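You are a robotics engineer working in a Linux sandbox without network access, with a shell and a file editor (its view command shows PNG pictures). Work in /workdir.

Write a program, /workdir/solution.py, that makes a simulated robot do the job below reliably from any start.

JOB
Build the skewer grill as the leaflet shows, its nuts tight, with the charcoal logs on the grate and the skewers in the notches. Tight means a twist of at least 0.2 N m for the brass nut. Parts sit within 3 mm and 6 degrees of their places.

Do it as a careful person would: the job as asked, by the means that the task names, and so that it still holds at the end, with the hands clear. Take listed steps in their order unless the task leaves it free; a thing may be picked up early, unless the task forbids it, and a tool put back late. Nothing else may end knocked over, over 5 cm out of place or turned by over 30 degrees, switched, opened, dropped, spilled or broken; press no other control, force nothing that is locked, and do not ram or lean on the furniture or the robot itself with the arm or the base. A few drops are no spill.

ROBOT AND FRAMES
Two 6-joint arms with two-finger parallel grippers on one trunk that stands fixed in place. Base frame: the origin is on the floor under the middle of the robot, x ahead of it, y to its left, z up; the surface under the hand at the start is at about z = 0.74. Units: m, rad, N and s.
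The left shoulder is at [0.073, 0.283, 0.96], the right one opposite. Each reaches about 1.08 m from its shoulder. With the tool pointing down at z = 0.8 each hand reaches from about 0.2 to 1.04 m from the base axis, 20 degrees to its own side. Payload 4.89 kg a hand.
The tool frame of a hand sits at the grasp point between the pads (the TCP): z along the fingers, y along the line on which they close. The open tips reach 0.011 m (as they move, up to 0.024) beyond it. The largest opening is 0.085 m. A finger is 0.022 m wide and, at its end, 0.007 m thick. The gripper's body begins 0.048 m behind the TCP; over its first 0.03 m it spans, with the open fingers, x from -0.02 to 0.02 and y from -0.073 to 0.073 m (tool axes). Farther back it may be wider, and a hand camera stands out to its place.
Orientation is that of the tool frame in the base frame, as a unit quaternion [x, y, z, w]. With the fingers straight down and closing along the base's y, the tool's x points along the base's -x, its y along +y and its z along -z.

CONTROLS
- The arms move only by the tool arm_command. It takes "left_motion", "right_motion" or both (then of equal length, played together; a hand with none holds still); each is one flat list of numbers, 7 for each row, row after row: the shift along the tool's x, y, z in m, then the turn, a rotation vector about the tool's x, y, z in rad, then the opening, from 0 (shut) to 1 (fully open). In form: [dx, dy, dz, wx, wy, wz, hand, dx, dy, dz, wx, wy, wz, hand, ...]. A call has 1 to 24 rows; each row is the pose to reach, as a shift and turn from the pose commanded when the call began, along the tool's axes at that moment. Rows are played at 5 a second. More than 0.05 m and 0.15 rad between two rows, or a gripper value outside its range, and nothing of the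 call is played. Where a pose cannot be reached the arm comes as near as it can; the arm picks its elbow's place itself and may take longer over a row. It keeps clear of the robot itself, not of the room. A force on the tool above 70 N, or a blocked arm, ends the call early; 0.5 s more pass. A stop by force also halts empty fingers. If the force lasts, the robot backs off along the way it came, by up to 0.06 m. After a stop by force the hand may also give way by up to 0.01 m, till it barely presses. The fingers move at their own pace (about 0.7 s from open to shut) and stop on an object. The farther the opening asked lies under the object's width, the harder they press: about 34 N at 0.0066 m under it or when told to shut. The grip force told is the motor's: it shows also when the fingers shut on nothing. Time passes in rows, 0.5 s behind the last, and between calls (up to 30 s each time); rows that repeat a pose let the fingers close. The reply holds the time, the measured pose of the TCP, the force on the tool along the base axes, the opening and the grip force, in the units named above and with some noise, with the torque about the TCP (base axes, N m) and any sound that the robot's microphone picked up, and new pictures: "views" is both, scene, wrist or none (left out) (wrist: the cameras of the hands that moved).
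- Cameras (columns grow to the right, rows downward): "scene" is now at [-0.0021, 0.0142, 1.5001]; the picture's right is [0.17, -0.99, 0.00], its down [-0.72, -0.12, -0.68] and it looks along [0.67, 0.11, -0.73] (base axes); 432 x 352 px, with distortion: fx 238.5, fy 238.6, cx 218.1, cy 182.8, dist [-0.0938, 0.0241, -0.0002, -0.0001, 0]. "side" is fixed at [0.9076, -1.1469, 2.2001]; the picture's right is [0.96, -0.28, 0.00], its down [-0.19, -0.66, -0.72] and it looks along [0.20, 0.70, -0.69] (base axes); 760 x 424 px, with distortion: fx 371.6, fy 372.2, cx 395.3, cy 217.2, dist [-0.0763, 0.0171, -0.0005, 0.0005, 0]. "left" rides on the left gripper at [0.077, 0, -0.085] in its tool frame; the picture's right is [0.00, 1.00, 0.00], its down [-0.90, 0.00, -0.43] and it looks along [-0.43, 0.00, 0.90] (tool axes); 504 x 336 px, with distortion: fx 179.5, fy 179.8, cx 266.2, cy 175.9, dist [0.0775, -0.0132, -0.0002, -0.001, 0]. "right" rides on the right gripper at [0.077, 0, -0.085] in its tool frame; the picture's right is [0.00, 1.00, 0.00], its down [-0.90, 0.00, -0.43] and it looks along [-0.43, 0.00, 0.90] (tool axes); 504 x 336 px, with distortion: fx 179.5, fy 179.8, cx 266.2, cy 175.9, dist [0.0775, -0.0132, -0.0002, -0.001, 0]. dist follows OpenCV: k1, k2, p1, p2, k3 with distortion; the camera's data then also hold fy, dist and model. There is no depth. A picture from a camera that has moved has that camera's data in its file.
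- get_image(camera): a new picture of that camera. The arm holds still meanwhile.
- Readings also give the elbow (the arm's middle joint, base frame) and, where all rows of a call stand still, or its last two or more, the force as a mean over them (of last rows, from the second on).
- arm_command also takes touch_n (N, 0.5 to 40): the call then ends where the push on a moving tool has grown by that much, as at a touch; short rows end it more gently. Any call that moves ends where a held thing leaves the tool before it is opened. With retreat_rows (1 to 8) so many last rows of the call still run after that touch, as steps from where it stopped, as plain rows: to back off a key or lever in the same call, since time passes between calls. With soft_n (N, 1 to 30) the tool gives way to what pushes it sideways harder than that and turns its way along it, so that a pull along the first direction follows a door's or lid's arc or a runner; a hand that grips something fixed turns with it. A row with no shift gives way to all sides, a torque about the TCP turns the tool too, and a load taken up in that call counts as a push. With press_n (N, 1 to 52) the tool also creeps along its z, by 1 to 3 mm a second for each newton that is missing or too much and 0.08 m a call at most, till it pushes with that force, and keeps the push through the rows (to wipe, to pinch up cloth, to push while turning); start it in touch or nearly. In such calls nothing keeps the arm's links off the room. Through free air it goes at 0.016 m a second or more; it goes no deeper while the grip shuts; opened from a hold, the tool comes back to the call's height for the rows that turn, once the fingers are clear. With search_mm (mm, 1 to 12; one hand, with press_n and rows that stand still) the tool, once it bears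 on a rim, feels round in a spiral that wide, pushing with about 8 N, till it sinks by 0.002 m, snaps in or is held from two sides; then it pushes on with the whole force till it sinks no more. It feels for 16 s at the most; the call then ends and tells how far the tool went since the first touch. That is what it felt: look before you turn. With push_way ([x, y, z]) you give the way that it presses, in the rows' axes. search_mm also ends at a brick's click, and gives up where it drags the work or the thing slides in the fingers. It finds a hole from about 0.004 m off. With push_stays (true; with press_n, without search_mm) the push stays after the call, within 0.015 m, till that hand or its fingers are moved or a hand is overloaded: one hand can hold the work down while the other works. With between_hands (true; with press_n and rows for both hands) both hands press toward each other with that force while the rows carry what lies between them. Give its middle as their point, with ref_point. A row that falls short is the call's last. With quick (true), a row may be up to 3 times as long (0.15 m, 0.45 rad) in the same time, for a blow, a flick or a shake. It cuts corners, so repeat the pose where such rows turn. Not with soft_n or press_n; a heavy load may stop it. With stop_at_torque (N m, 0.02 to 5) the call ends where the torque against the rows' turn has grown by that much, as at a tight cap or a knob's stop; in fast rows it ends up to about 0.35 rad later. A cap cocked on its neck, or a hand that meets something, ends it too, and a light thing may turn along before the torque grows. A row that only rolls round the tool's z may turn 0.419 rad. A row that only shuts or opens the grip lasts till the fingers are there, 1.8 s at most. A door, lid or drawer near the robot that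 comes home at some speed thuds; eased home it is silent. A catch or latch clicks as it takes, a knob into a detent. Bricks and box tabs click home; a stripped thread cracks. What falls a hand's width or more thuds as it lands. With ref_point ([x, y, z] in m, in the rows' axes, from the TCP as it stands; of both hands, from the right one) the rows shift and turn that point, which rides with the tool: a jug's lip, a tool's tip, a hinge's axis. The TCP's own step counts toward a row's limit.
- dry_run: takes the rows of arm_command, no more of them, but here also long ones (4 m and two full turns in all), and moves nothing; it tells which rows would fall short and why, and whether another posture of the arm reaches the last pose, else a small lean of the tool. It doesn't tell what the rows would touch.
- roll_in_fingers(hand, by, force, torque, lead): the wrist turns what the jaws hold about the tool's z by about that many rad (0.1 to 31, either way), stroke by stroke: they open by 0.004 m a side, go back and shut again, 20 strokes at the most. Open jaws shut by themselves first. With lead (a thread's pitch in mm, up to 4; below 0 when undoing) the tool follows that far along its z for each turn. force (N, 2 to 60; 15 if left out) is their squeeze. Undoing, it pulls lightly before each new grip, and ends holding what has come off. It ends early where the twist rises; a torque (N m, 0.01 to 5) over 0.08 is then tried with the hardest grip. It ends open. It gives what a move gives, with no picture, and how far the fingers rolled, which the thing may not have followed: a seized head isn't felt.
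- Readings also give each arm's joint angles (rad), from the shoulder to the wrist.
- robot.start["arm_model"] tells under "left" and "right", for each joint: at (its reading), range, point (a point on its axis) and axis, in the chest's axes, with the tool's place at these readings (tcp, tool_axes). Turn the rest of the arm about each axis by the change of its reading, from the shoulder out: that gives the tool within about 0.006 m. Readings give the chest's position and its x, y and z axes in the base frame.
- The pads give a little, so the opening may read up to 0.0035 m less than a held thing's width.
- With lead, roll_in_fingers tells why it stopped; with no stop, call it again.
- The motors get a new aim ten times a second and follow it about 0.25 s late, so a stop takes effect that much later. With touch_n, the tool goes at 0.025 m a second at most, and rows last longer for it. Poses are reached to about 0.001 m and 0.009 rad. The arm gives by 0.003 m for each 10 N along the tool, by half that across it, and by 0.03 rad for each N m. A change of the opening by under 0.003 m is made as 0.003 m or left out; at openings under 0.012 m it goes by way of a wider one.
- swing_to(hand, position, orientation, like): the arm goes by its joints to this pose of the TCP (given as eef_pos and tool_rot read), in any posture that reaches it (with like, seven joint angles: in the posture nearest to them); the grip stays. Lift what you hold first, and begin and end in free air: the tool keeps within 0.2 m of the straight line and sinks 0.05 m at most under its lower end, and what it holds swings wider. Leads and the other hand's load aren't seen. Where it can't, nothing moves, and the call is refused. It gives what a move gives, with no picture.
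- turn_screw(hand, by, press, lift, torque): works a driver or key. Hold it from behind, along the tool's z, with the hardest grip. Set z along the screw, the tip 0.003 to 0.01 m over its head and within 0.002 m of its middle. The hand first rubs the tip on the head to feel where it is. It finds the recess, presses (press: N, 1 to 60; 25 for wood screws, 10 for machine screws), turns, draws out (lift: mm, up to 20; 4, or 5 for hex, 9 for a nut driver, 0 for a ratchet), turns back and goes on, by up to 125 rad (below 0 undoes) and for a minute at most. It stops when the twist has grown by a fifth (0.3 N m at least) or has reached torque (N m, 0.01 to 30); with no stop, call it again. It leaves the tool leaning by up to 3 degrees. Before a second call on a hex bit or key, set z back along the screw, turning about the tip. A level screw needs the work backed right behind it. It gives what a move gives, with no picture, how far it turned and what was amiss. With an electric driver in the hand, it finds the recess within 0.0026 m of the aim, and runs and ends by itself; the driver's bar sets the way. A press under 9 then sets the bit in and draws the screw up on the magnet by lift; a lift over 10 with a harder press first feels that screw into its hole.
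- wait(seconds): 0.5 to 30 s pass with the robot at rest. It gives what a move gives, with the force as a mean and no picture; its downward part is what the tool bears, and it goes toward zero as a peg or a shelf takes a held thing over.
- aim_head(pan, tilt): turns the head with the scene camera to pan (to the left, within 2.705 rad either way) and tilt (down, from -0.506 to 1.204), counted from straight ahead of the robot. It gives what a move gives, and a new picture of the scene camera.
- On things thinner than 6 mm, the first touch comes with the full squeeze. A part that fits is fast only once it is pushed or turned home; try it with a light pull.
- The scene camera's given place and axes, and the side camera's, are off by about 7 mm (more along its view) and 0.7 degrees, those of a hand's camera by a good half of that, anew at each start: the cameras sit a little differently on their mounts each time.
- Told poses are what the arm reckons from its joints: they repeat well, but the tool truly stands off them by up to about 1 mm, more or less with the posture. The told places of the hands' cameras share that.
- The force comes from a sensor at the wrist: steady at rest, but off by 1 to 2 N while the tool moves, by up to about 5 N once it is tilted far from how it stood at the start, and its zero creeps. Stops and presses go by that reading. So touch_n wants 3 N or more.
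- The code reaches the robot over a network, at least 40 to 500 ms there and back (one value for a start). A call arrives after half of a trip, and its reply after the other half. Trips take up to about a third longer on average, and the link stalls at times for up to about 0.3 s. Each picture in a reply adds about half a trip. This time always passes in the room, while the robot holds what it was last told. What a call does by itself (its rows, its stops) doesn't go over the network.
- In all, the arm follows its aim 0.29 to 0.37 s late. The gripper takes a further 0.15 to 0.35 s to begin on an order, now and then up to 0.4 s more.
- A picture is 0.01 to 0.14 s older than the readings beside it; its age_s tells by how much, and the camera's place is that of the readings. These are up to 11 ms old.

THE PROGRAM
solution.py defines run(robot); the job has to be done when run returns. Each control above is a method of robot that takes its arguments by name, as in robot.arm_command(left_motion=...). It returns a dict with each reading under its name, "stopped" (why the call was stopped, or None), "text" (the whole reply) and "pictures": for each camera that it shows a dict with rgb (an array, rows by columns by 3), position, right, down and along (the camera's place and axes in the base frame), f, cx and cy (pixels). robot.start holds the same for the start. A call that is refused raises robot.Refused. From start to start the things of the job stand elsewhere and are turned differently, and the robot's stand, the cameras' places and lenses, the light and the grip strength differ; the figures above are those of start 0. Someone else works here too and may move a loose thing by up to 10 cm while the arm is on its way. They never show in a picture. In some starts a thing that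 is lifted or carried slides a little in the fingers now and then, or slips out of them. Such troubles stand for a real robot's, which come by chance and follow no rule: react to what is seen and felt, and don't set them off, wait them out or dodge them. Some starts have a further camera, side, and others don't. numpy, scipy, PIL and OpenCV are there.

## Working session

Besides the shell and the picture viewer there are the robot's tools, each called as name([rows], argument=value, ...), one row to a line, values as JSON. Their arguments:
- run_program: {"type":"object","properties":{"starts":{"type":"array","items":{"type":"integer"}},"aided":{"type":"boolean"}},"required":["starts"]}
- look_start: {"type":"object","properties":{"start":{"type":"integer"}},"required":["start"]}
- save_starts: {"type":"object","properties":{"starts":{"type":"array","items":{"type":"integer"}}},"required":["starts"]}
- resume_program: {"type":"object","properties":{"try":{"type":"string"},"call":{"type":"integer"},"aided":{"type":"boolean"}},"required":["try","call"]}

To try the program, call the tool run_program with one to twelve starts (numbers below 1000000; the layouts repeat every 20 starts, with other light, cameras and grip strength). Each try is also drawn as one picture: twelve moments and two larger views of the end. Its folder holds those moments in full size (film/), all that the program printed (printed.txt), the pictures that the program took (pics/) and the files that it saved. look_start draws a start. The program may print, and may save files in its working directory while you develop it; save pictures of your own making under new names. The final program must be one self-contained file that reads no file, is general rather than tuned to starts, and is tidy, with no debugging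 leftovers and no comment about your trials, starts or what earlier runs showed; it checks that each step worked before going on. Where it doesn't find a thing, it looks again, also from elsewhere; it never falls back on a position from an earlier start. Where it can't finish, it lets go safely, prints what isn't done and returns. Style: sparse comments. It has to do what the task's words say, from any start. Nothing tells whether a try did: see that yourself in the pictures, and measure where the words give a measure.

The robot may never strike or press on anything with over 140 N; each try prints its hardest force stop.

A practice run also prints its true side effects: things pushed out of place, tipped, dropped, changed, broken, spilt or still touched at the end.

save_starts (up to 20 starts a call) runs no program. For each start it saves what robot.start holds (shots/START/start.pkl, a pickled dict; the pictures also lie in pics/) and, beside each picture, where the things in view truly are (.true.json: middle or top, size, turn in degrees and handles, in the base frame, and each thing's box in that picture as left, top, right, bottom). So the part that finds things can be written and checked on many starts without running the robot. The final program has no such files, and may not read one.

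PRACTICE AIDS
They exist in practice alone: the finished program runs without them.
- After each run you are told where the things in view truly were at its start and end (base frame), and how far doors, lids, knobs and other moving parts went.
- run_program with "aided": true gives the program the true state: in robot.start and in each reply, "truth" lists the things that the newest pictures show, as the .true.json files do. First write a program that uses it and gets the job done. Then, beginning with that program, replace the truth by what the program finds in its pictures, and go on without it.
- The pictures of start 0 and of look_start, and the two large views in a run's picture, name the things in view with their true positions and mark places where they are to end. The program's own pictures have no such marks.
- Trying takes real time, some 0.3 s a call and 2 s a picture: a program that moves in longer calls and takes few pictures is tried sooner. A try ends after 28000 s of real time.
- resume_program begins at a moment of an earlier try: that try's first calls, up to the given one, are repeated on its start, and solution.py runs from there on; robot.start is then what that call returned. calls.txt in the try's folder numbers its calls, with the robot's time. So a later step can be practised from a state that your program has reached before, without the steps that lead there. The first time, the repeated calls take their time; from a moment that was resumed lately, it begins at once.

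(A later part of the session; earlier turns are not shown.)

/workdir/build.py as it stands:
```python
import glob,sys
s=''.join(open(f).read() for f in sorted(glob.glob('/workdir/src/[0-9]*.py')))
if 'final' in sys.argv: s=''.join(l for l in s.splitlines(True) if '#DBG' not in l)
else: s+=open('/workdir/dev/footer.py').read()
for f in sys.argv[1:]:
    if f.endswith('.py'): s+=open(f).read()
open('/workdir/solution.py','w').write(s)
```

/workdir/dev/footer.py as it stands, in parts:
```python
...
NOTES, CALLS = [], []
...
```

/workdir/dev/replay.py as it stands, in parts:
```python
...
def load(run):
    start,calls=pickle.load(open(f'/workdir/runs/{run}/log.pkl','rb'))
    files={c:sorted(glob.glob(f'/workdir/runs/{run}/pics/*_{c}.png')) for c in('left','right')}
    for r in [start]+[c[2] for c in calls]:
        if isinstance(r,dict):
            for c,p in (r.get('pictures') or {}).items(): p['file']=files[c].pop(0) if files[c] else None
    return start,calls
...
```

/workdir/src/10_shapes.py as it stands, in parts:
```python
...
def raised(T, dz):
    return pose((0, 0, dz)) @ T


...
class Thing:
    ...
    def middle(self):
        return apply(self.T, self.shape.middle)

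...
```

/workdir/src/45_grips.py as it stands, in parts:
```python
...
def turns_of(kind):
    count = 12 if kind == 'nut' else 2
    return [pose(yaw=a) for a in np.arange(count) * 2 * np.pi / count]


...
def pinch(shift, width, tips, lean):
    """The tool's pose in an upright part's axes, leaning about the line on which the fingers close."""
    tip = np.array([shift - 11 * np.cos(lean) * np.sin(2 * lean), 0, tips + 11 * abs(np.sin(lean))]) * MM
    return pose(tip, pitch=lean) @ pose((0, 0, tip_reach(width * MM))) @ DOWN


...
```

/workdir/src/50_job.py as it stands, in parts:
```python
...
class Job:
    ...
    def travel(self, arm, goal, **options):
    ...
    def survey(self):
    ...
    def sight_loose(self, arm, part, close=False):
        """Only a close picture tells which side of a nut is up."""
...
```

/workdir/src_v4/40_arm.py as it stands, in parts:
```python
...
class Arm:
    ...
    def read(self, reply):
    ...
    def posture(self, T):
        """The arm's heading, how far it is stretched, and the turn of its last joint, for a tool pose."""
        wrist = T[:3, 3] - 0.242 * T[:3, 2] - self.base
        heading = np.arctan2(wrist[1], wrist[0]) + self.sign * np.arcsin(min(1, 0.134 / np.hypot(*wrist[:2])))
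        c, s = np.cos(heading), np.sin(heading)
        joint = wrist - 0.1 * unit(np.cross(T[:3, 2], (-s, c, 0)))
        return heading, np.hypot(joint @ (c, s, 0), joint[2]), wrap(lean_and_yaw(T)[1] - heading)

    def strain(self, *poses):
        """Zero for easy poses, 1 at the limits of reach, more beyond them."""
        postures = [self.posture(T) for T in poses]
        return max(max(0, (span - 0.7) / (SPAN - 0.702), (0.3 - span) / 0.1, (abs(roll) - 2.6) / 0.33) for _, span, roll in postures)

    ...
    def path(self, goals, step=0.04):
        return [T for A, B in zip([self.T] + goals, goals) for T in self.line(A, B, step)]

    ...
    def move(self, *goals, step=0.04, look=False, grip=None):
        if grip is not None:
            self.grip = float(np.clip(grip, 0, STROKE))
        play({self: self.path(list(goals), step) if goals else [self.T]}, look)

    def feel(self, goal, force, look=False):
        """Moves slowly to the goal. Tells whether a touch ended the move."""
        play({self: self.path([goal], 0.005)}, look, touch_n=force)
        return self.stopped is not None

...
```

run_program(starts=[100,101,103,104,106,107,109,110])

```text
start 100: the program ran to its end; ended at 1993 s after 486 calls; force stops 0; side effects: sg skewer2 broken; picture: runs/018_start100/film.png
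truly, at the start (base frame, m): skewer grill frame middle [0.811, 0.079, 0.793], turned 90.0 degrees; long firebrick middle [0.542, 0.346, 0.77], turned 80.0 degrees; long firebrick middle [0.602, 0.462, 0.77], turned 91.0 degrees; long firebrick middle [0.664, 0.363, 0.77], turned 67.0 degrees; long firebrick middle [0.828, 0.353, 0.77], turned -136.0 degrees; short firebrick middle [0.543, 0.581, 0.77], turned 92.0 degrees; short firebrick middle [0.786, 0.584, 0.77], turned 78.0 degrees; fire grate middle [0.689, -0.155, 0.749], turned -3.0 degrees; charcoal log middle [0.696, 0.473, 0.754], turned 90.0 degrees; charcoal log middle [0.753, 0.471, 0.754], turned -32.0 degrees; charcoal log middle [0.934, 0.337, 0.754], turned -35.0 degrees; notched rail middle [0.516, 0.091, 0.751], turned -88.0 degrees; notched rail middle [0.565, 0.084, 0.751], turned -89.0 degrees; chicken skewer middle [0.734, -0.244, 0.759], turned -93.0 degrees; chicken skewer middle [0.731, -0.295, 0.759], turned -92.0 degrees; chicken skewer middle [0.728, -0.346, 0.759], turned -95.0 degrees
truly, at the end (base frame, m): skewer grill frame middle [0.811, 0.079, 0.793], turned 90.0 degrees; long firebrick middle [0.753, 0.141, 0.799], turned 89.0 degrees; long firebrick middle [0.752, 0.015, 0.799], turned 89.0 degrees; long firebrick middle [0.868, 0.142, 0.799], turned 90.0 degrees; long firebrick middle [0.868, 0.015, 0.799], turned -90.0 degrees; short firebrick middle [0.81, -0.056, 0.799], turned 0.0 degrees; short firebrick middle [0.811, 0.213, 0.799], turned 0.0 degrees; fire grate middle [0.81, 0.078, 0.778], turned -90.0 degrees; charcoal log middle [0.811, 0.078, 0.801], turned -154.0 degrees; charcoal log middle [0.81, 0.149, 0.801], turned -94.0 degrees; charcoal log middle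 [0.811, 0.008, 0.801], turned 95.0 degrees; notched rail middle [0.753, 0.078, 0.84], turned -90.0 degrees; notched rail middle [0.869, 0.079, 0.84], turned -90.0 degrees; chicken skewer middle [0.81, 0.1, 0.842], turned -90.0 degrees; chicken skewer middle [0.81, 0.055, 0.842], turned -90.0 degrees; chicken skewer middle [0.81, 0.009, 0.842], turned -90.0 degrees
The grill is built.

start 101: the program ran to its end; ended at 777 s after 181 calls; force stops 0; side effects: none; picture: runs/018_start101/film.png
truly, at the start (base frame, m): skewer grill frame middle [0.81, 0.14, 0.793], turned -90.0 degrees; long firebrick middle [0.593, 0.46, 0.77], turned 90.0 degrees; long firebrick middle [0.854, 0.374, 0.77], turned -5.0 degrees; long firebrick middle [0.962, 0.372, 0.77], turned -76.0 degrees; long firebrick middle [0.693, 0.282, 0.77], turned 76.0 degrees; short firebrick middle [0.733, 0.615, 0.77], turned 36.0 degrees; short firebrick middle [0.701, 0.399, 0.77], turned -21.0 degrees; fire grate middle [0.742, -0.074, 0.749], turned 0.0 degrees; charcoal log middle [0.707, 0.517, 0.754], turned 97.0 degrees; charcoal log middle [0.784, 0.486, 0.754], turned -47.0 degrees; charcoal log middle [0.972, 0.499, 0.754], turned -54.0 degrees; notched rail middle [0.586, 0.157, 0.751], turned -96.0 degrees; notched rail middle [0.639, 0.14, 0.751], turned -90.0 degrees; chicken skewer middle [0.862, -0.18, 0.759], turned -103.0 degrees; chicken skewer middle [0.851, -0.23, 0.759], turned -101.0 degrees; chicken skewer middle [0.839, -0.28, 0.759], turned -105.0 degrees
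truly, at the end (base frame, m): skewer grill frame middle [0.786, 0.041, 0.793], turned -108.0 degrees; long firebrick middle [0.593, 0.46, 0.77], turned 90.0 degrees; long firebrick middle [0.854, 0.374, 0.77], turned -5.0 degrees; long firebrick middle [0.962, 0.372, 0.77], turned -76.0 degrees; long firebrick middle [0.63, -0.251, 0.77], turned 90.0 degrees; short firebrick middle [0.733, 0.615, 0.77], turned 36.0 degrees; short firebrick middle [0.701, 0.399, 0.77], turned -21.0 degrees; fire grate middle [0.726, -0.133, 0.749], turned -11.0 degrees; charcoal log middle [0.707, 0.517, 0.754], turned 97.0 degrees; charcoal log middle [0.784, 0.486, 0.754], turned -47.0 degrees; charcoal log middle [0.972, 0.499, 0.754], turned -54.0 degrees; notched rail middle [0.586, 0.157, 0.751], turned -96.0 degrees; notched rail middle [0.75, 0.289, 0.751], turned 150.0 degrees; chicken skewer middle [0.851, -0.208, 0.759], turned -97.0 degrees; chicken skewer middle [0.845, -0.258, 0.759], turned -95.0 degrees; chicken skewer middle [0.839, -0.309, 0.759], turned -98.0 degrees
Stopped: a nut lies where no hand can take it.
Not in place: 1 x grate, 3 x log, 4 x long brick, 2 x short brick, 2 x rail, 4 x nut, 4 x skewer.

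start 103: the program ran to its end; ended at 1620 s after 361 calls; force stops 0; side effects: none; picture: runs/018_start103/film.png
truly, at the start (base frame, m): skewer grill frame middle [0.653, -0.021, 0.793], turned -84.0 degrees; long firebrick middle [0.469, 0.319, 0.77], turned 65.0 degrees; long firebrick middle [0.563, 0.208, 0.77], turned -30.0 degrees; long firebrick middle [0.91, 0.281, 0.77], turned 103.0 degrees; long firebrick middle [0.797, 0.227, 0.77], turned 11.0 degrees; short firebrick middle [0.627, 0.304, 0.77], turned 3.0 degrees; short firebrick middle [0.605, 0.464, 0.77], turned -108.0 degrees; fire grate middle [0.582, -0.224, 0.749], turned 2.0 degrees; charcoal log middle [0.545, 0.409, 0.754], turned 82.0 degrees; charcoal log middle [0.663, 0.364, 0.754], turned -47.0 degrees; charcoal log middle [0.786, 0.316, 0.754], turned -81.0 degrees; notched rail middle [0.407, -0.003, 0.751], turned 85.0 degrees; notched rail middle [0.463, 0.089, 0.751], turned -90.0 degrees; chicken skewer middle [0.649, -0.332, 0.759], turned -77.0 degrees; chicken skewer middle [0.661, -0.382, 0.759], turned -75.0 degrees; chicken skewer middle [0.672, -0.431, 0.759], turned -78.0 degrees
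truly, at the end (base frame, m): skewer grill frame middle [0.653, -0.021, 0.793], turned -84.0 degrees; long firebrick middle [0.704, 0.047, 0.799], turned 95.0 degrees; long firebrick middle [0.602, -0.09, 0.799], turned -84.0 degrees; long firebrick middle [0.589, 0.036, 0.799], turned 96.0 degrees; long firebrick middle [0.717, -0.078, 0.799], turned -84.0 degrees; short firebrick middle [0.639, 0.113, 0.799], turned 6.0 degrees; short firebrick middle [0.665, -0.156, 0.799], turned -174.0 degrees; fire grate middle [0.653, -0.021, 0.778], turned 96.0 degrees; charcoal log middle [0.66, -0.091, 0.801], turned 88.0 degrees; charcoal log middle [0.653, -0.022, 0.801], turned 87.0 degrees; charcoal log middle [0.645, 0.049, 0.801], turned -78.0 degrees; notched rail middle [0.595, -0.028, 0.84], turned 96.0 degrees; notched rail middle [0.71, -0.016, 0.84], turned -84.0 degrees; chicken skewer middle [0.646, 0.047, 0.842], turned -85.0 degrees; chicken skewer middle [0.65, 0.0, 0.842], turned -84.0 degrees; chicken skewer middle [0.659, -0.092, 0.842], turned -84.0 degrees
The grill is built.

start 104: the program ran to its end; ended at 1436 s after 346 calls; force stops 0; side effects: none; picture: runs/018_start104/film.png
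truly, at the start (base frame, m): skewer grill frame middle [0.668, -0.064, 0.793], turned -87.0 degrees; long firebrick middle [0.546, 0.191, 0.77], turned 172.0 degrees; long firebrick middle [0.537, 0.126, 0.77], turned -175.0 degrees; long firebrick middle [0.861, 0.188, 0.77], turned -96.0 degrees; long firebrick middle [0.899, 0.384, 0.77], turned -54.0 degrees; short firebrick middle [0.512, 0.28, 0.77], turned 140.0 degrees; short firebrick middle [0.427, 0.201, 0.77], turned -90.0 degrees; fire grate middle [0.572, -0.276, 0.749], turned 3.0 degrees; charcoal log middle [0.598, 0.347, 0.754], turned 97.0 degrees; charcoal log middle [0.662, 0.322, 0.754], turned -46.0 degrees; charcoal log middle [0.771, 0.343, 0.754], turned -55.0 degrees; notched rail middle [0.42, -0.014, 0.751], turned -86.0 degrees; notched rail middle [0.496, -0.06, 0.751], turned -97.0 degrees; chicken skewer middle [0.519, -0.397, 0.759], turned -71.0 degrees; chicken skewer middle [0.536, -0.445, 0.759], turned -69.0 degrees; chicken skewer middle [0.553, -0.493, 0.759], turned -72.0 degrees
truly, at the end (base frame, m): skewer grill frame middle [0.668, -0.064, 0.793], turned -87.0 degrees; long firebrick middle [0.613, -0.13, 0.799], turned 92.0 degrees; long firebrick middle [0.729, -0.124, 0.799], turned 93.0 degrees; long firebrick middle [0.724, 0.002, 0.799], turned -88.0 degrees; long firebrick middle [0.607, -0.003, 0.799], turned -87.0 degrees; short firebrick middle [0.661, 0.071, 0.799], turned -177.0 degrees; short firebrick middle [0.674, -0.199, 0.799], turned -177.0 degrees; fire grate middle [0.669, -0.065, 0.778], turned 92.0 degrees; charcoal log middle [0.671, -0.134, 0.801], turned 67.0 degrees; charcoal log middle [0.668, -0.064, 0.801], turned -67.0 degrees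; charcoal log middle [0.665, 0.006, 0.801], turned -81.0 degrees; notched rail middle [0.727, -0.062, 0.84], turned -87.0 degrees; notched rail middle [0.611, -0.066, 0.84], turned -87.0 degrees; chicken skewer middle [0.672, -0.132, 0.842], turned -88.0 degrees; chicken skewer middle [0.667, -0.041, 0.842], turned -87.0 degrees; chicken skewer middle [0.665, 0.005, 0.842], turned -87.0 degrees
The grill is built.

start 106: the program ran to its end; ended at 2595 s after 488 calls; force stops 0; side effects: none; picture: runs/018_start106/film.png
truly, at the start (base frame, m): skewer grill frame middle [0.751, 0.123, 0.793], turned 91.0 degrees; long firebrick middle [0.498, 0.461, 0.77], turned -62.0 degrees; long firebrick middle [0.583, 0.503, 0.77], turned -96.0 degrees; long firebrick middle [0.765, 0.583, 0.77], turned -159.0 degrees; long firebrick middle [0.638, 0.319, 0.77], turned -85.0 degrees; short firebrick middle [0.557, 0.624, 0.77], turned -49.0 degrees; short firebrick middle [0.826, 0.36, 0.77], turned -20.0 degrees; fire grate middle [0.644, -0.124, 0.749], turned 1.0 degrees; charcoal log middle [0.638, 0.467, 0.754], turned 101.0 degrees; charcoal log middle [0.718, 0.386, 0.754], turned -43.0 degrees; charcoal log middle [0.785, 0.461, 0.754], turned -47.0 degrees; notched rail middle [0.487, 0.111, 0.751], turned -94.0 degrees; notched rail middle [0.539, 0.09, 0.751], turned -90.0 degrees; chicken skewer middle [0.675, -0.229, 0.759], turned -109.0 degrees; chicken skewer middle [0.659, -0.277, 0.759], turned -107.0 degrees; chicken skewer middle [0.643, -0.326, 0.759], turned -110.0 degrees
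truly, at the end (base frame, m): skewer grill frame middle [0.75, 0.124, 0.793], turned 91.0 degrees; long firebrick middle [0.691, 0.185, 0.799], turned -88.0 degrees; long firebrick middle [0.81, 0.061, 0.799], turned -89.0 degrees; long firebrick middle [0.693, 0.059, 0.799], turned 91.0 degrees; long firebrick middle [0.806, 0.188, 0.799], turned -89.0 degrees; short firebrick middle [0.753, -0.012, 0.799], turned -178.0 degrees; short firebrick middle [0.747, 0.258, 0.799], turned 2.0 degrees; fire grate middle [0.75, 0.124, 0.778], turned 92.0 degrees; charcoal log middle [0.748, 0.194, 0.801], turned -178.0 degrees; charcoal log middle [0.75, 0.124, 0.801], turned -54.0 degrees; charcoal log middle [0.751, 0.053, 0.801], turned 87.0 degrees; notched rail middle [0.808, 0.126, 0.84], turned -89.0 degrees; notched rail middle [0.692, 0.122, 0.84], turned -89.0 degrees; chicken skewer middle [0.749, 0.146, 0.842], turned -88.0 degrees; chicken skewer middle [0.749, 0.194, 0.842], turned -88.0 degrees; chicken skewer middle [0.751, 0.055, 0.842], turned -88.0 degrees
The grill is built.

start 107: the program ran to its end; ended at 3808 s after 906 calls; force stops 0; side effects: none; picture: runs/018_start107/film.png
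truly, at the start (base frame, m): skewer grill frame middle [0.663, 0.044, 0.793], turned -91.0 degrees; long firebrick middle [0.476, 0.474, 0.77], turned 137.0 degrees; long firebrick middle [0.516, 0.32, 0.77], turned -109.0 degrees; long firebrick middle [0.41, 0.276, 0.77], turned -100.0 degrees; long firebrick middle [0.686, 0.525, 0.77], turned -16.0 degrees; short firebrick middle [0.743, 0.32, 0.77], turned -98.0 degrees; short firebrick middle [0.629, 0.29, 0.77], turned -109.0 degrees; fire grate middle [0.686, -0.164, 0.749], turned -5.0 degrees; charcoal log middle [0.567, 0.451, 0.754], turned 87.0 degrees; charcoal log middle [0.63, 0.393, 0.754], turned -61.0 degrees; charcoal log middle [0.838, 0.29, 0.754], turned -41.0 degrees; notched rail middle [0.427, 0.044, 0.751], turned -93.0 degrees; notched rail middle [0.474, 0.087, 0.751], turned -90.0 degrees; chicken skewer middle [0.569, -0.283, 0.759], turned -84.0 degrees; chicken skewer middle [0.574, -0.334, 0.759], turned -82.0 degrees; chicken skewer middle [0.579, -0.384, 0.759], turned -86.0 degrees
truly, at the end (base frame, m): skewer grill frame middle [0.67, 0.053, 0.793], turned -90.0 degrees; long firebrick middle [0.728, -0.011, 0.799], turned 90.0 degrees; long firebrick middle [0.611, 0.116, 0.799], turned -90.0 degrees; long firebrick middle [0.728, 0.116, 0.799], turned -90.0 degrees; long firebrick middle [0.612, -0.011, 0.799], turned -90.0 degrees; short firebrick middle [0.67, 0.188, 0.799], turned -180.0 degrees; short firebrick middle [0.669, -0.083, 0.799], turned -180.0 degrees; fire grate middle [0.67, 0.054, 0.778], turned 90.0 degrees; charcoal log middle [0.671, 0.049, 0.801], turned -81.0 degrees; charcoal log middle [0.672, 0.117, 0.801], turned -81.0 degrees; charcoal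 log middle [0.67, -0.018, 0.801], turned 84.0 degrees; notched rail middle [0.613, 0.052, 0.84], turned -90.0 degrees; notched rail middle [0.728, 0.053, 0.84], turned -90.0 degrees; chicken skewer middle [0.569, -0.283, 0.759], turned -84.0 degrees; chicken skewer middle [0.574, -0.334, 0.759], turned -82.0 degrees; chicken skewer middle [0.579, -0.384, 0.759], turned -86.0 degrees
Not in place: 2 x log, 4 x skewer.

start 109: the program ran to its end; ended at 1633 s after 396 calls; force stops 0; side effects: sg skewer4 broken; picture: runs/018_start109/film.png
truly, at the start (base frame, m): skewer grill frame middle [0.819, 0.077, 0.793], turned 95.0 degrees; long firebrick middle [0.564, 0.362, 0.77], turned 94.0 degrees; long firebrick middle [0.623, 0.484, 0.77], turned -89.0 degrees; long firebrick middle [0.87, 0.346, 0.77], turned -76.0 degrees; long firebrick middle [0.771, 0.348, 0.77], turned -78.0 degrees; short firebrick middle [0.508, 0.348, 0.77], turned 76.0 degrees; short firebrick middle [0.686, 0.579, 0.77], turned 76.0 degrees; fire grate middle [0.691, -0.135, 0.749], turned -2.0 degrees; charcoal log middle [0.671, 0.474, 0.754], turned 81.0 degrees; charcoal log middle [0.625, 0.369, 0.754], turned -11.0 degrees; charcoal log middle [0.899, 0.476, 0.754], turned -46.0 degrees; notched rail middle [0.532, 0.114, 0.751], turned -84.0 degrees; notched rail middle [0.599, 0.085, 0.751], turned -92.0 degrees; chicken skewer middle [0.77, -0.248, 0.759], turned -82.0 degrees; chicken skewer middle [0.777, -0.298, 0.759], turned -80.0 degrees; chicken skewer middle [0.785, -0.349, 0.759], turned -83.0 degrees
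truly, at the end (base frame, m): skewer grill frame middle [0.796, 0.076, 0.793], turned 95.0 degrees; long firebrick middle [0.86, 0.017, 0.799], turned -85.0 degrees; long firebrick middle [0.733, 0.134, 0.799], turned -85.0 degrees; long firebrick middle [0.744, 0.008, 0.799], turned -85.0 degrees; long firebrick middle [0.848, 0.143, 0.799], turned -85.0 degrees; short firebrick middle [0.784, 0.21, 0.799], turned 5.0 degrees; short firebrick middle [0.807, -0.059, 0.799], turned 5.0 degrees; fire grate middle [0.796, 0.075, 0.778], turned -85.0 degrees; charcoal log middle [0.802, 0.005, 0.801], turned 97.0 degrees; charcoal log middle [0.791, 0.146, 0.801], turned -87.0 degrees; charcoal log middle [0.796, 0.075, 0.801], turned 161.0 degrees; notched rail middle [0.854, 0.08, 0.84], turned -85.0 degrees; notched rail middle [0.738, 0.07, 0.84], turned -85.0 degrees; chicken skewer middle [0.793, 0.099, 0.842], turned -85.0 degrees; chicken skewer middle [0.789, 0.143, 0.842], turned -85.0 degrees; chicken skewer middle [0.798, 0.053, 0.842], turned -85.0 degrees
The grill is built.

start 110: the program ran to its end; ended at 1673 s after 357 calls; force stops 0; side effects: sg skewer1 broken; picture: runs/018_start110/film.png
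truly, at the start (base frame, m): skewer grill frame middle [0.71, -0.06, 0.793], turned -90.0 degrees; long firebrick middle [0.52, 0.207, 0.77], turned -34.0 degrees; long firebrick middle [0.498, 0.371, 0.77], turned -90.0 degrees; long firebrick middle [0.693, 0.184, 0.77], turned -104.0 degrees; long firebrick middle [0.861, 0.279, 0.77], turned 150.0 degrees; short firebrick middle [0.638, 0.468, 0.77], turned -41.0 degrees; short firebrick middle [0.746, 0.396, 0.77], turned 15.0 degrees; fire grate middle [0.583, -0.26, 0.749], turned -4.0 degrees; charcoal log middle [0.567, 0.32, 0.754], turned 92.0 degrees; charcoal log middle [0.621, 0.346, 0.754], turned -43.0 degrees; charcoal log middle [0.689, 0.329, 0.754], turned -56.0 degrees; notched rail middle [0.48, -0.014, 0.751], turned -89.0 degrees; notched rail middle [0.539, -0.06, 0.751], turned -90.0 degrees; chicken skewer middle [0.751, -0.355, 0.759], turned -97.0 degrees; chicken skewer middle [0.745, -0.406, 0.759], turned -95.0 degrees; chicken skewer middle [0.739, -0.456, 0.759], turned -98.0 degrees
truly, at the end (base frame, m): skewer grill frame middle [0.71, -0.06, 0.793], turned -90.0 degrees; long firebrick middle [0.768, -0.123, 0.799], turned -90.0 degrees; long firebrick middle [0.767, 0.002, 0.799], turned -90.0 degrees; long firebrick middle [0.651, 0.003, 0.799], turned -90.0 degrees; long firebrick middle [0.652, -0.124, 0.799], turned 90.0 degrees; short firebrick middle [0.71, -0.195, 0.799], turned -180.0 degrees; short firebrick middle [0.709, 0.076, 0.799], turned 0.0 degrees; fire grate middle [0.709, -0.06, 0.778], turned 90.0 degrees; charcoal log middle [0.709, 0.012, 0.801], turned -90.0 degrees; charcoal log middle [0.71, -0.06, 0.801], turned -138.0 degrees; charcoal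 log middle [0.71, -0.131, 0.801], turned 91.0 degrees; notched rail middle [0.652, -0.06, 0.84], turned -90.0 degrees; notched rail middle [0.768, -0.061, 0.84], turned -90.0 degrees; chicken skewer middle [0.709, 0.008, 0.842], turned -90.0 degrees; chicken skewer middle [0.707, -0.036, 0.842], turned -90.0 degrees; chicken skewer middle [0.71, -0.084, 0.842], turned -90.0 degrees
The grill is built.
```

```bash
cd /workdir; for s in 100 109 110 103 104 106; do echo == $s; awk '/choose skewer/{f=1} f' runs/018_start$s/notes.txt | grep "choose\|TROUBLE\|UNPLACED\|shift\|TEXT\| in \|shut" | cut -c1-130; done
```

```text
== 100
377 choose skewer [728.2 -345.6] (-69, 0) 1.5 right lean 0 gcost 0.48 open 34 roll 0
383   shut 3.2 [-0.9 0.1 -0.5] [1.8 -0.5 -0.1 4.4 7.8 -15.4]
391   in None [0.0 -0.0 -0.4 0.0 0.2 2.6] [-0.6 0.1 -0.4]
393 choose skewer [731.0 -295.1] (-23, 0) 1.28 right lean 0 gcost 0.48 open 34 roll 0
398   shut 3.2 [-0.9 -0.2 -0.4] [-0.7 0.2 -0.3 -0.0 -2.0 -1.4]
403   in None [0.3 -0.6 1.0 0.0 -6.0 -9.2] [-1.9 -0.5 1.0]
405 choose skewer [733.9 -244.4] (23, 0) 1.47 right lean 0 gcost 0.48 open 34 roll 0
410   shut 3.2 [-0.8 0.0 -0.4] [1.2 -0.0 0.3 0.0 -0.0 9.5]
418   in None [0.3 0.9 0.2 0.0 -6.0 3.7] [-1.2 -0.4 -1.1]
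420 choose skewer [725.1 -396.6] (69, 0) 1.85 right lean 0 gcost 0.48 open 34 roll 0
425   shut 3.2 [-0.3 -0.2 -0.4] [-1.3 0.3 1.0 0.0 -0.0 -13.5]
430   in None [0.1 0.5 0.2 -0.0 -6.0 1.3] [0.0 -0.2 -0.4]
436 UNPLACED skewer (23, 0, 91.0, 1.5707963267948966)
436 choose skewer [807.4 100.4] (23, 0) 1.3 left lean 0 gcost 0.48 open 34 roll 0
441   shut 3.6 [0.2 0.8 0.8] [0.0 0.2 -0.0 -4.0 -0.0 -3.5]
449   in None [0.9 0.2 3.3 0.0 -6.0 -2.1] [0.0 0.5 4.3]
454 UNPLACED skewer (-69, 0, 91.0, 1.5707963267948966)
454 UNPLACED skewer (23, 0, 91.0, 1.5707963267948966)
454 choose skewer [807.5 8.8] (-69, 0) 1.22 left lean 0 gcost 0.48 open 34 roll 0
459   shut 3.2 [-0.2 0.2 1.3] [-0.4 -0.2 -0.2 6.0 4.0 -9.1]
465   in row 4 (left hand): TOUCH [0.1 -0.9 2.7 -0.0 2.0 -1.2] [-0.1 0.8 1.4]
467 choose skewer [813.4 100.9] (23, 0) 2.08 left lean 15 gcost 1.48 open 24 roll 0
472   shut 3.2 [0.4 0.2 1.4] [-0.1 0.2 0.6 0.3 -1.0 7.7]
480   in None [-0.1 -0.1 2.7 0.0 1.9 5.8] [0.0 1.0 5.0]
== 109
338 choose skewer [792.5 -399.1] (-69, 0) 1.51 right lean 0 gcost 0.48 open 34 roll 0
344   shut 3.2 [0.6 -0.8 0.8] [0.0 0.8 -0.4 6.5 -7.6 1.2]
349   in None [-0.3 0.6 0.3 0.0 -6.6 0.3] [0.0 -0.3 1.3]
351 choose skewer [785.1 -348.7] (-23, 0) 1.23 right lean 0 gcost 0.48 open 34 roll 0
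356   shut 3.2 [0.2 -0.4 0.7] [-1.1 -0.2 0.7 -7.6 -6.5 7.7]
361   in None [0.7 -0.4 0.6 -0.0 2.5 -1.5] [0.4 -0.2 0.7]
363 choose skewer [770.5 -247.8] (23, 0) 1.33 right lean 0 gcost 0.48 open 34 roll 0
368   shut 3.2 [-0.1 -0.4 0.4] [-1.1 0.4 -0.7 -5.8 -2.4 5.2]
376   in None [0.1 0.0 0.5 -0.0 -1.5 1.1] [0.5 0.1 1.3]
378 choose skewer [777.9 -298.2] (69, 0) 1.57 right lean 0 gcost 0.48 open 34 roll 0
383   shut 3.2 [-0.1 -0.5 0.0] [-2.3 -0.8 0.2 0.4 -4.0 -0.9]
389   in None [0.0 0.5 0.6 0.0 -4.1 -0.8] [0.0 -0.3 0.2]
== 110
297 choose skewer [733.3 -507.0] (-69, 0) 1.18 right lean 0 gcost 0.48 open 34 roll 0
302   shut 3.2 [0.2 0.2 0.8] [-0.3 -0.0 -0.2 -5.7 4.4 6.3]
307   in None [-0.1 0.0 -0.1 0.0 3.2 -2.8] [0.2 0.7 0.3]
309 choose skewer [739.9 -456.3] (-23, 0) 1.19 right lean 0 gcost 0.48 open 34 roll 0
314   shut 3.2 [0.0 0.1 0.9] [0.7 -0.1 0.2 4.0 -0.3 1.4]
321   in None [-0.1 -0.2 0.4 0.0 1.9 1.5] [0.4 0.7 -0.2]
323 choose skewer [752.0 -355.4] (69, 0) 1.21 right lean 0 gcost 0.48 open 34 roll 0
328   shut 2.9 [0.2 0.8 1.4] [-1.6 -0.1 -0.1 -0.0 -0.0 6.0]
336   in None [-0.1 -0.2 0.5 -0.0 -2.0 -4.4] [0.3 0.8 0.7]
338 choose skewer [745.8 -405.2] (23, 0) 1.21 right lean 0 gcost 0.48 open 34 roll 0
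343   shut 3.2 [0.0 0.6 1.0] [1.0 0.2 -0.3 -7.8 4.4 -13.7]
351   in None [0.1 0.1 0.1 0.0 -0.4 -1.2] [0.1 0.7 0.1]
== 103
301 choose skewer [672.5 -431.8] (-69, 0) 1.2 right lean 0 gcost 0.48 open 34 roll 0
306   shut 3.3 [0.8 0.1 0.8] [-0.3 -0.4 0.6 -4.5 5.6 -9.4]
311   in None [0.3 -0.1 0.2 0.0 4.1 -0.2] [1.8 -0.9 0.1]
313 choose skewer [684.5 -481.7] (-23, 0) 1.22 right lean 0 gcost 0.48 open 34 roll 0
318   shut 3.3 [0.7 0.3 0.4] [-0.2 -0.7 0.6 -1.8 -2.2 8.8]
326   in None [-0.7 -0.2 0.1 0.0 3.8 3.8] [1.3 0.4 1.1]
328 choose skewer [661.3 -382.3] (23, 0) 1.22 right lean 0 gcost 0.48 open 34 roll 0
333   shut 3.3 [1.0 0.2 0.3] [-0.1 0.4 0.2 -6.0 -0.7 -2.7]
341   in None [0.2 0.0 0.2 -0.0 -0.9 2.4] [1.3 -0.7 0.0]
343 choose skewer [649.2 -332.2] (69, 0) 1.25 right lean 0 gcost 0.48 open 34 roll 0
348   shut 3.3 [0.9 0.3 0.1] [-1.8 0.1 0.2 -1.3 -6.2 7.2]
355   in None [-0.2 -1.0 -0.0 -0.0 0.3 -6.3] [1.0 -0.2 0.8]
== 104
284 choose skewer [520.1 -398.1] (-69, 0) 1.5 right lean 0 gcost 0.48 open 34 roll 0
290   shut 3.7 [-0.3 -0.5 -0.8] [0.0 -0.2 0.2 -3.3 -4.6 5.4]
298   in None [0.5 -0.6 1.1 -0.0 0.7 0.7] [0.1 0.1 -0.9]
300 choose skewer [569.3 -542.8] (-23, 0) 1.24 right lean 0 gcost 0.48 open 34 roll 0
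305   shut 3.7 [0.1 0.0 -0.7] [-0.1 -0.6 -0.3 -0.3 2.0 4.5]
313   in None [0.4 0.2 -0.7 -0.0 0.1 -3.5] [-0.2 0.4 -0.6]
315 choose skewer [536.2 -446.2] (23, 0) 1.24 right lean 0 gcost 0.48 open 34 roll 0
320   shut 3.7 [-0.3 -0.3 -0.5] [-0.5 -0.2 -0.0 -2.0 -0.3 -11.1]
326   in None [-0.2 -0.1 0.2 0.0 4.1 0.4] [-0.5 0.2 -0.6]
328 choose skewer [552.5 -494.1] (69, 0) 1.27 right lean 0 gcost 0.48 open 34 roll 0
333   shut 3.7 [-0.4 0.2 -0.7] [-0.3 0.3 -0.0 4.2 -1.4 -9.3]
340   in None [-0.3 0.4 0.6 0.0 1.2 -3.0] [-0.2 0.5 -0.9]
== 106
376 choose skewer [675.6 -229.6] (23, 0) 1.2 left lean 0 gcost 0.48 open 34 roll 0
381   shut 3.6 [0.7 -1.9 0.3] [0.7 -0.1 -0.0 -3.0 -5.6 -13.5]
389   in None [0.4 -0.1 -0.3 -0.0 1.7 -3.2] [-0.3 -1.7 -0.2]
391 choose skewer [659.4 -277.6] (69, 0) 1.38 left lean 0 gcost 0.48 open 34 roll 0
396   shut 3.6 [0.7 -0.9 0.1] [1.9 0.5 0.1 7.6 -3.2 -5.6]
401   in None [-0.1 0.1 -0.1 0.0 -4.9 2.1] [0.3 -1.3 1.0]
403 choose skewer [642.8 -325.6] (-69, 0) 1.48 right lean 0 gcost 0.48 open 34 roll 0
409   shut 3.6 [-0.4 -0.5 -0.2] [1.8 0.1 -0.2 -3.9 0.7 -5.6]
417   in None [0.2 -0.9 0.6 -0.0 -4.7 -2.4] [-0.1 0.5 -0.1]
419 choose skewer [626.2 -373.8] (-23, 0) 1.21 right lean 0 gcost 0.48 open 34 roll 0
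424   shut 3.6 [-0.2 -0.5 -0.1] [1.4 0.5 -0.3 -3.6 2.6 4.7]
432   in None [0.2 -0.0 0.2 -0.0 -0.6 2.0] [0.0 0.3 -0.6]
438 UNPLACED skewer (23, 0, 91.0, 1.5707963267948966)
438 choose skewer [747.5 147.7] (23, 0) 1.33 left lean 0 gcost 0.48 open 34 roll 0
443   shut 3.6 [-0.4 -1.6 0.5] [0.5 -0.2 -0.3 -2.0 -0.0 9.1]
449   in row 4 (left hand): TOUCH [0.0 -0.3 3.0 0.0 -6.0 2.8] [0.5 -2.0 0.8]
454 UNPLACED skewer (69, 0, 91.0, 1.5707963267948966)
454 UNPLACED skewer (23, 0, 91.0, 1.5707963267948966)
454 choose skewer [746.2 191.7] (69, 0) 1.32 left lean 0 gcost 0.48 open 34 roll 0
459   shut 3.6 [-0.5 -1.4 0.3] [-0.2 0.1 -0.3 0.1 -4.0 11.7]
467   in row 4 (left hand): TOUCH [-0.2 0.6 2.0 -0.0 4.1 3.8] [0.1 -1.8 0.6]
469 choose skewer [752.6 146.2] (23, 0) 1.4 left lean 0 gcost 0.48 open 34 roll 0
474   shut 3.6 [-0.2 -1.6 0.9] [-0.4 -0.2 -0.0 4.0 4.0 1.8]
482   in None [0.4 0.7 2.5 0.0 1.8 1.6] [0.2 -0.9 3.8]
```

```bash
cd /workdir/dev && export OMP_NUM_THREADS=1 OPENBLAS_NUM_THREADS=1 && cat > x4.py <<'EOF'
import pickle,sys,numpy as np,glob,os
for d in sys.argv[1:]:
    run=os.path.basename(d)
    if not os.path.exists(d+'/log.pkl') or not os.path.exists(d+'/notes.txt'): continue
    calls=pickle.load(open(d+'/log.pkl','rb'))[1]; L=open(d+'/notes.txt').read().split('\n'); kind=None; out=[]
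    for l in L:
        w=l.split()
        if len(w)>2 and w[1] in('choose','shift'): kind=w[2]; where=w[3:5]
        if len(w)>2 and w[1]=='shut' and kind=='skewer':
            n=int(w[0]); side='left' if 'left_motion' in calls[n-1][1] else 'right'
            out.append('%s %.1f/%.0f/%.0f'%(where[1],calls[n-1][2][side+'_opening']*1000,calls[n-1][2][side+'_grip_force'],max(c[2][side+'_grip_force'] for c in calls[n-1:n+5] if isinstance(c[2],dict))))
    if out: print(run,' | '.join(out))
EOF
python3 x4.py ../runs/00[789]* ../runs/01[018]*; grep -il "broken" ../runs/*/* 2>/dev/null | head
```

```text
008_start0 -294.6] 19.6/34/34 | -395.9] 20.8/34/34 | -345.2] 20.0/34/34 | -243.4] 20.8/34/34
008_start2 -549.0] 20.0/40/40 | -454.9] 18.0/40/40 | -408.6] 20.4/40/40 | -501.5] 18.0/39/40
009_start3 -432.3] 3.4/30/30 | -382.5] 3.0/30/30 | -481.7] 3.4/30/30 | -332.5] 3.4/30/30 | -90.9] 3.0/30/30 | 2.8] 3.0/30/30 | 285.8] 3.4/30/30 | 196.4] 3.0/30/30 | -10.7] 3.4/30/31
010_start0 -396.6] 3.6/29/30 | -294.5] 3.6/29/30 | -345.6] 3.6/29/30 | -244.3] 3.6/29/30
010_start17 -433.2] 3.6/25/26 | -484.1] 3.6/26/26 | -382.6] 3.6/25/26 | -534.1] 3.6/25/25
010_start6 -277.6] 3.6/26/26 | -228.7] 3.6/26/27 | -324.6] 3.6/26/27 | -373.9] 3.6/26/26
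010_start7 -283.6] 3.1/35/35 | -437.6] 3.7/34/35 | -335.1] 3.1/35/35 | -384.3] 3.1/34/35
010_start9 -399.8] 3.2/28/28 | -349.3] 3.5/28/28 | -248.2] 3.5/29/29 | -297.5] 3.5/28/28
011_start16 -258.4] 3.0/36/36 | -208.2] 3.0/36/36 | -360.6] 3.0/35/35 | -308.7] 3.4/36/36 | 147.9] 3.0/36/36 | 160.0] 3.0/36/36 | 158.8] 3.0/36/36
011_start2 -548.3] 3.6/35/35 | -502.1] 3.2/34/34 | -409.8] 3.6/35/36 | -456.2] 3.2/35/35 | -37.6] 3.2/35/35
018_start100 -345.6] 3.2/37/37 | -295.1] 3.2/37/37 | -244.4] 3.2/37/37 | -396.6] 3.2/36/37 | 100.4] 3.6/37/37 | 8.8] 3.2/37/37 | 100.9] 3.2/37/38
018_start103 -431.8] 3.3/35/36 | -481.7] 3.3/35/36 | -382.3] 3.3/36/36 | -332.2] 3.3/36/36
018_start104 -398.1] 3.7/29/30 | -542.8] 3.7/29/29 | -446.2] 3.7/29/29 | -494.1] 3.7/29/29
018_start106 -229.6] 3.6/20/21 | -277.6] 3.6/20/21 | -325.6] 3.6/20/21 | -373.8] 3.6/20/20 | 147.7] 3.6/21/21 | 191.7] 3.6/21/21 | 146.2] 3.6/20/21
018_start109 -399.1] 3.2/37/38 | -348.7] 3.2/38/38 | -247.8] 3.2/38/38 | -298.2] 3.2/37/38
018_start110 -507.0] 3.2/39/40 | -456.3] 3.2/40/40 | -355.4] 2.9/38/40 | -405.2] 3.2/40/40
```

```bash
cd /workdir && ls runs/018_start110/film | head -20; python3 - <<'EOF'
import cv2,glob
f=sorted(glob.glob('/workdir/runs/018_start110/film/*'))
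for x in f[-3:]: print(x,cv2.imread(x).shape)
EOF
```

```text
00_0s.png
01_63s.png
02_107s.png
03_156s.png
04_221s.png
05_316s.png
06_493s.png
07_684s.png
08_1011s.png
09_1214s.png
10_1478s.png
11_1673s.png
/workdir/runs/018_start110/film/09_1214s.png (400, 640, 3)
/workdir/runs/018_start110/film/10_1478s.png (400, 640, 3)
/workdir/runs/018_start110/film/11_1673s.png (400, 640, 3)
```

```bash
cd /workdir && cat > dev/exp_skewer.py <<'EOF'

Job.calibrate = lambda *a: None
VARIANTS = [(80, 0.0, 0.034), (80, 0.003, 0.034), (80, 0.002, 0.034), (0, 0.0205, 0.04)]
def _build(self):
    self.survey()
    skewers = sorted([t for t in self.loose if t.kind == 'skewer'], key=lambda t: -t.middle[1])
    arm = self.arms[1]
    for part, (shift, ask, wide) in zip(skewers, VARIANTS):
        T = min((turn @ pinch(s * shift, 4 if shift else 22, 5, 0) for turn in turns_of('skewer') for s in (1, -1)), key=lambda T: abs(arm.posture(part.T @ T)[2]) + arm.strain(part.T @ T) * 3)
        self.travel(arm, raised(part.T @ T, 0.08), look=True, grip=wide); self.sight_loose(arm, part)
        arm.move(raised(part.T @ T, 0.035), look=True); self.sight_loose(arm, part)
        arm.move(raised(part.T @ T, 0.01)); arm.feel(part.T @ T, 6)
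        out = []
        for k in range(8):
            arm.move(grip=ask); r = CALLS[-1][2]; out.append('%.1f/%.0f' % (r['right_opening'] * 1000, r['right_grip_force']))
            if k == 0: out.append('(then %.0f)' % self.robot.wait(seconds=1)['right_grip_force'])
            arm.move(grip=wide)
        print(shift, ask, ' '.join(out))
        arm.move(raised(arm.T, 0.08))
Job.build = _build
EOF
python3 build.py dev/exp_skewer.py
```

```text
(no output)
```

run_program(starts=[110,109], aided=true)

```text
start 110: the program ran to its end; ended at 255 s after 105 calls; force stops 0; side effects: sg skewer1 broken; picture: runs/019_start110/film.png
truly, at the start (base frame, m): skewer grill frame middle [0.71, -0.06, 0.793], turned -90.0 degrees; long firebrick middle [0.52, 0.207, 0.77], turned -34.0 degrees; long firebrick middle [0.498, 0.371, 0.77], turned -90.0 degrees; long firebrick middle [0.693, 0.184, 0.77], turned -104.0 degrees; long firebrick middle [0.861, 0.279, 0.77], turned 150.0 degrees; short firebrick middle [0.638, 0.468, 0.77], turned -41.0 degrees; short firebrick middle [0.746, 0.396, 0.77], turned 15.0 degrees; fire grate middle [0.583, -0.26, 0.749], turned -4.0 degrees; charcoal log middle [0.567, 0.32, 0.754], turned 92.0 degrees; charcoal log middle [0.621, 0.346, 0.754], turned -43.0 degrees; charcoal log middle [0.689, 0.329, 0.754], turned -56.0 degrees; notched rail middle [0.48, -0.014, 0.751], turned -89.0 degrees; notched rail middle [0.539, -0.06, 0.751], turned -90.0 degrees; chicken skewer middle [0.751, -0.355, 0.759], turned -97.0 degrees; chicken skewer middle [0.745, -0.406, 0.759], turned -95.0 degrees; chicken skewer middle [0.739, -0.456, 0.759], turned -98.0 degrees
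truly, at the end (base frame, m): skewer grill frame middle [0.71, -0.06, 0.793], turned -90.0 degrees; long firebrick middle [0.52, 0.207, 0.77], turned -34.0 degrees; long firebrick middle [0.498, 0.371, 0.77], turned -90.0 degrees; long firebrick middle [0.693, 0.184, 0.77], turned -104.0 degrees; long firebrick middle [0.861, 0.279, 0.77], turned 150.0 degrees; short firebrick middle [0.638, 0.468, 0.77], turned -41.0 degrees; short firebrick middle [0.746, 0.396, 0.77], turned 15.0 degrees; fire grate middle [0.583, -0.26, 0.749], turned -4.0 degrees; charcoal log middle [0.567, 0.32, 0.754], turned 92.0 degrees; charcoal log middle [0.621, 0.346, 0.754], turned -43.0 degrees; charcoal log middle [0.689, 0.329, 0.754], turned -56.0 degrees; notched rail middle [0.48, -0.014, 0.751], turned -89.0 degrees; notched rail middle [0.539, -0.06, 0.751], turned -90.0 degrees; chicken skewer middle [0.751, -0.354, 0.759], turned -97.0 degrees; chicken skewer middle [0.745, -0.404, 0.759], turned -95.0 degrees; chicken skewer middle [0.739, -0.456, 0.759], turned -99.0 degrees
80 0.0 2.9/39 (then 39) 2.9/39 2.9/39 2.9/39 2.9/39 2.9/39 2.9/39 2.9/39
80 0.003 3.2/39 (then 39) 3.6/13 3.6/13 3.6/13 3.6/14 3.6/13 3.6/14 3.6/14
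80 0.002 3.2/39 (then 40) 3.2/39 3.2/39 3.2/39 3.2/40 3.2/39 3.2/40 3.2/39
0 0.0205 22.4/5 (then 5) 22.0/7 22.4/5 22.4/6 22.4/5 22.0/7 22.4/6 22.4/6
Not in place: 1 x grate, 3 x log, 4 x long brick, 2 x short brick, 2 x rail, 4 x nut, 4 x skewer.

start 109: the program ran to its end; ended at 222 s after 105 calls; force stops 0; side effects: none; picture: runs/019_start109/film.png
truly, at the start (base frame, m): skewer grill frame middle [0.819, 0.077, 0.793], turned 95.0 degrees; long firebrick middle [0.564, 0.362, 0.77], turned 94.0 degrees; long firebrick middle [0.623, 0.484, 0.77], turned -89.0 degrees; long firebrick middle [0.87, 0.346, 0.77], turned -76.0 degrees; long firebrick middle [0.771, 0.348, 0.77], turned -78.0 degrees; short firebrick middle [0.508, 0.348, 0.77], turned 76.0 degrees; short firebrick middle [0.686, 0.579, 0.77], turned 76.0 degrees; fire grate middle [0.691, -0.135, 0.749], turned -2.0 degrees; charcoal log middle [0.671, 0.474, 0.754], turned 81.0 degrees; charcoal log middle [0.625, 0.369, 0.754], turned -11.0 degrees; charcoal log middle [0.899, 0.476, 0.754], turned -46.0 degrees; notched rail middle [0.532, 0.114, 0.751], turned -84.0 degrees; notched rail middle [0.599, 0.085, 0.751], turned -92.0 degrees; chicken skewer middle [0.77, -0.248, 0.759], turned -82.0 degrees; chicken skewer middle [0.777, -0.298, 0.759], turned -80.0 degrees; chicken skewer middle [0.785, -0.349, 0.759], turned -83.0 degrees
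truly, at the end (base frame, m): skewer grill frame middle [0.819, 0.077, 0.793], turned 95.0 degrees; long firebrick middle [0.564, 0.362, 0.77], turned 94.0 degrees; long firebrick middle [0.623, 0.484, 0.77], turned -89.0 degrees; long firebrick middle [0.87, 0.346, 0.77], turned -76.0 degrees; long firebrick middle [0.771, 0.348, 0.77], turned -78.0 degrees; short firebrick middle [0.508, 0.348, 0.77], turned 76.0 degrees; short firebrick middle [0.686, 0.579, 0.77], turned 76.0 degrees; fire grate middle [0.691, -0.135, 0.749], turned -2.0 degrees; charcoal log middle [0.671, 0.474, 0.754], turned 81.0 degrees; charcoal log middle [0.625, 0.369, 0.754], turned -11.0 degrees; charcoal log middle [0.899, 0.476, 0.754], turned -46.0 degrees; notched rail middle [0.532, 0.114, 0.751], turned -84.0 degrees; notched rail middle [0.599, 0.085, 0.751], turned -92.0 degrees; chicken skewer middle [0.77, -0.247, 0.759], turned -81.0 degrees; chicken skewer middle [0.777, -0.297, 0.759], turned -80.0 degrees; chicken skewer middle [0.785, -0.348, 0.759], turned -83.0 degrees
80 0.0 3.2/38 (then 37) 3.2/38 3.2/38 3.2/38 3.2/38 3.2/37 3.2/37 3.2/38
80 0.003 3.2/38 (then 37) 3.2/13 3.2/12 3.2/13 3.2/13 3.2/12 3.2/12 3.2/12
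80 0.002 3.2/38 (then 37) 3.2/37 3.2/37 3.2/37 3.2/37 3.2/38 3.2/38 3.2/38
0 0.0205 22.4/8 (then 8) 22.4/5 22.4/6 21.9/7 22.4/6 22.4/6 22.4/5 21.9/8
Not in place: 1 x grate, 3 x log, 4 x long brick, 2 x short brick, 2 x rail, 4 x nut, 4 x skewer.
```

```bash
cd /workdir && sed -i 's/^VARIANTS = .*/VARIANTS = [(0, 0.0195, 0.04), (0, 0.0185, 0.04), (0, 0.0170, 0.04), (0, 0.0150, 0.04)]/; s/range(8)/range(4)/' dev/exp_skewer.py && python3 build.py dev/exp_skewer.py
```

```text
(no output)
```

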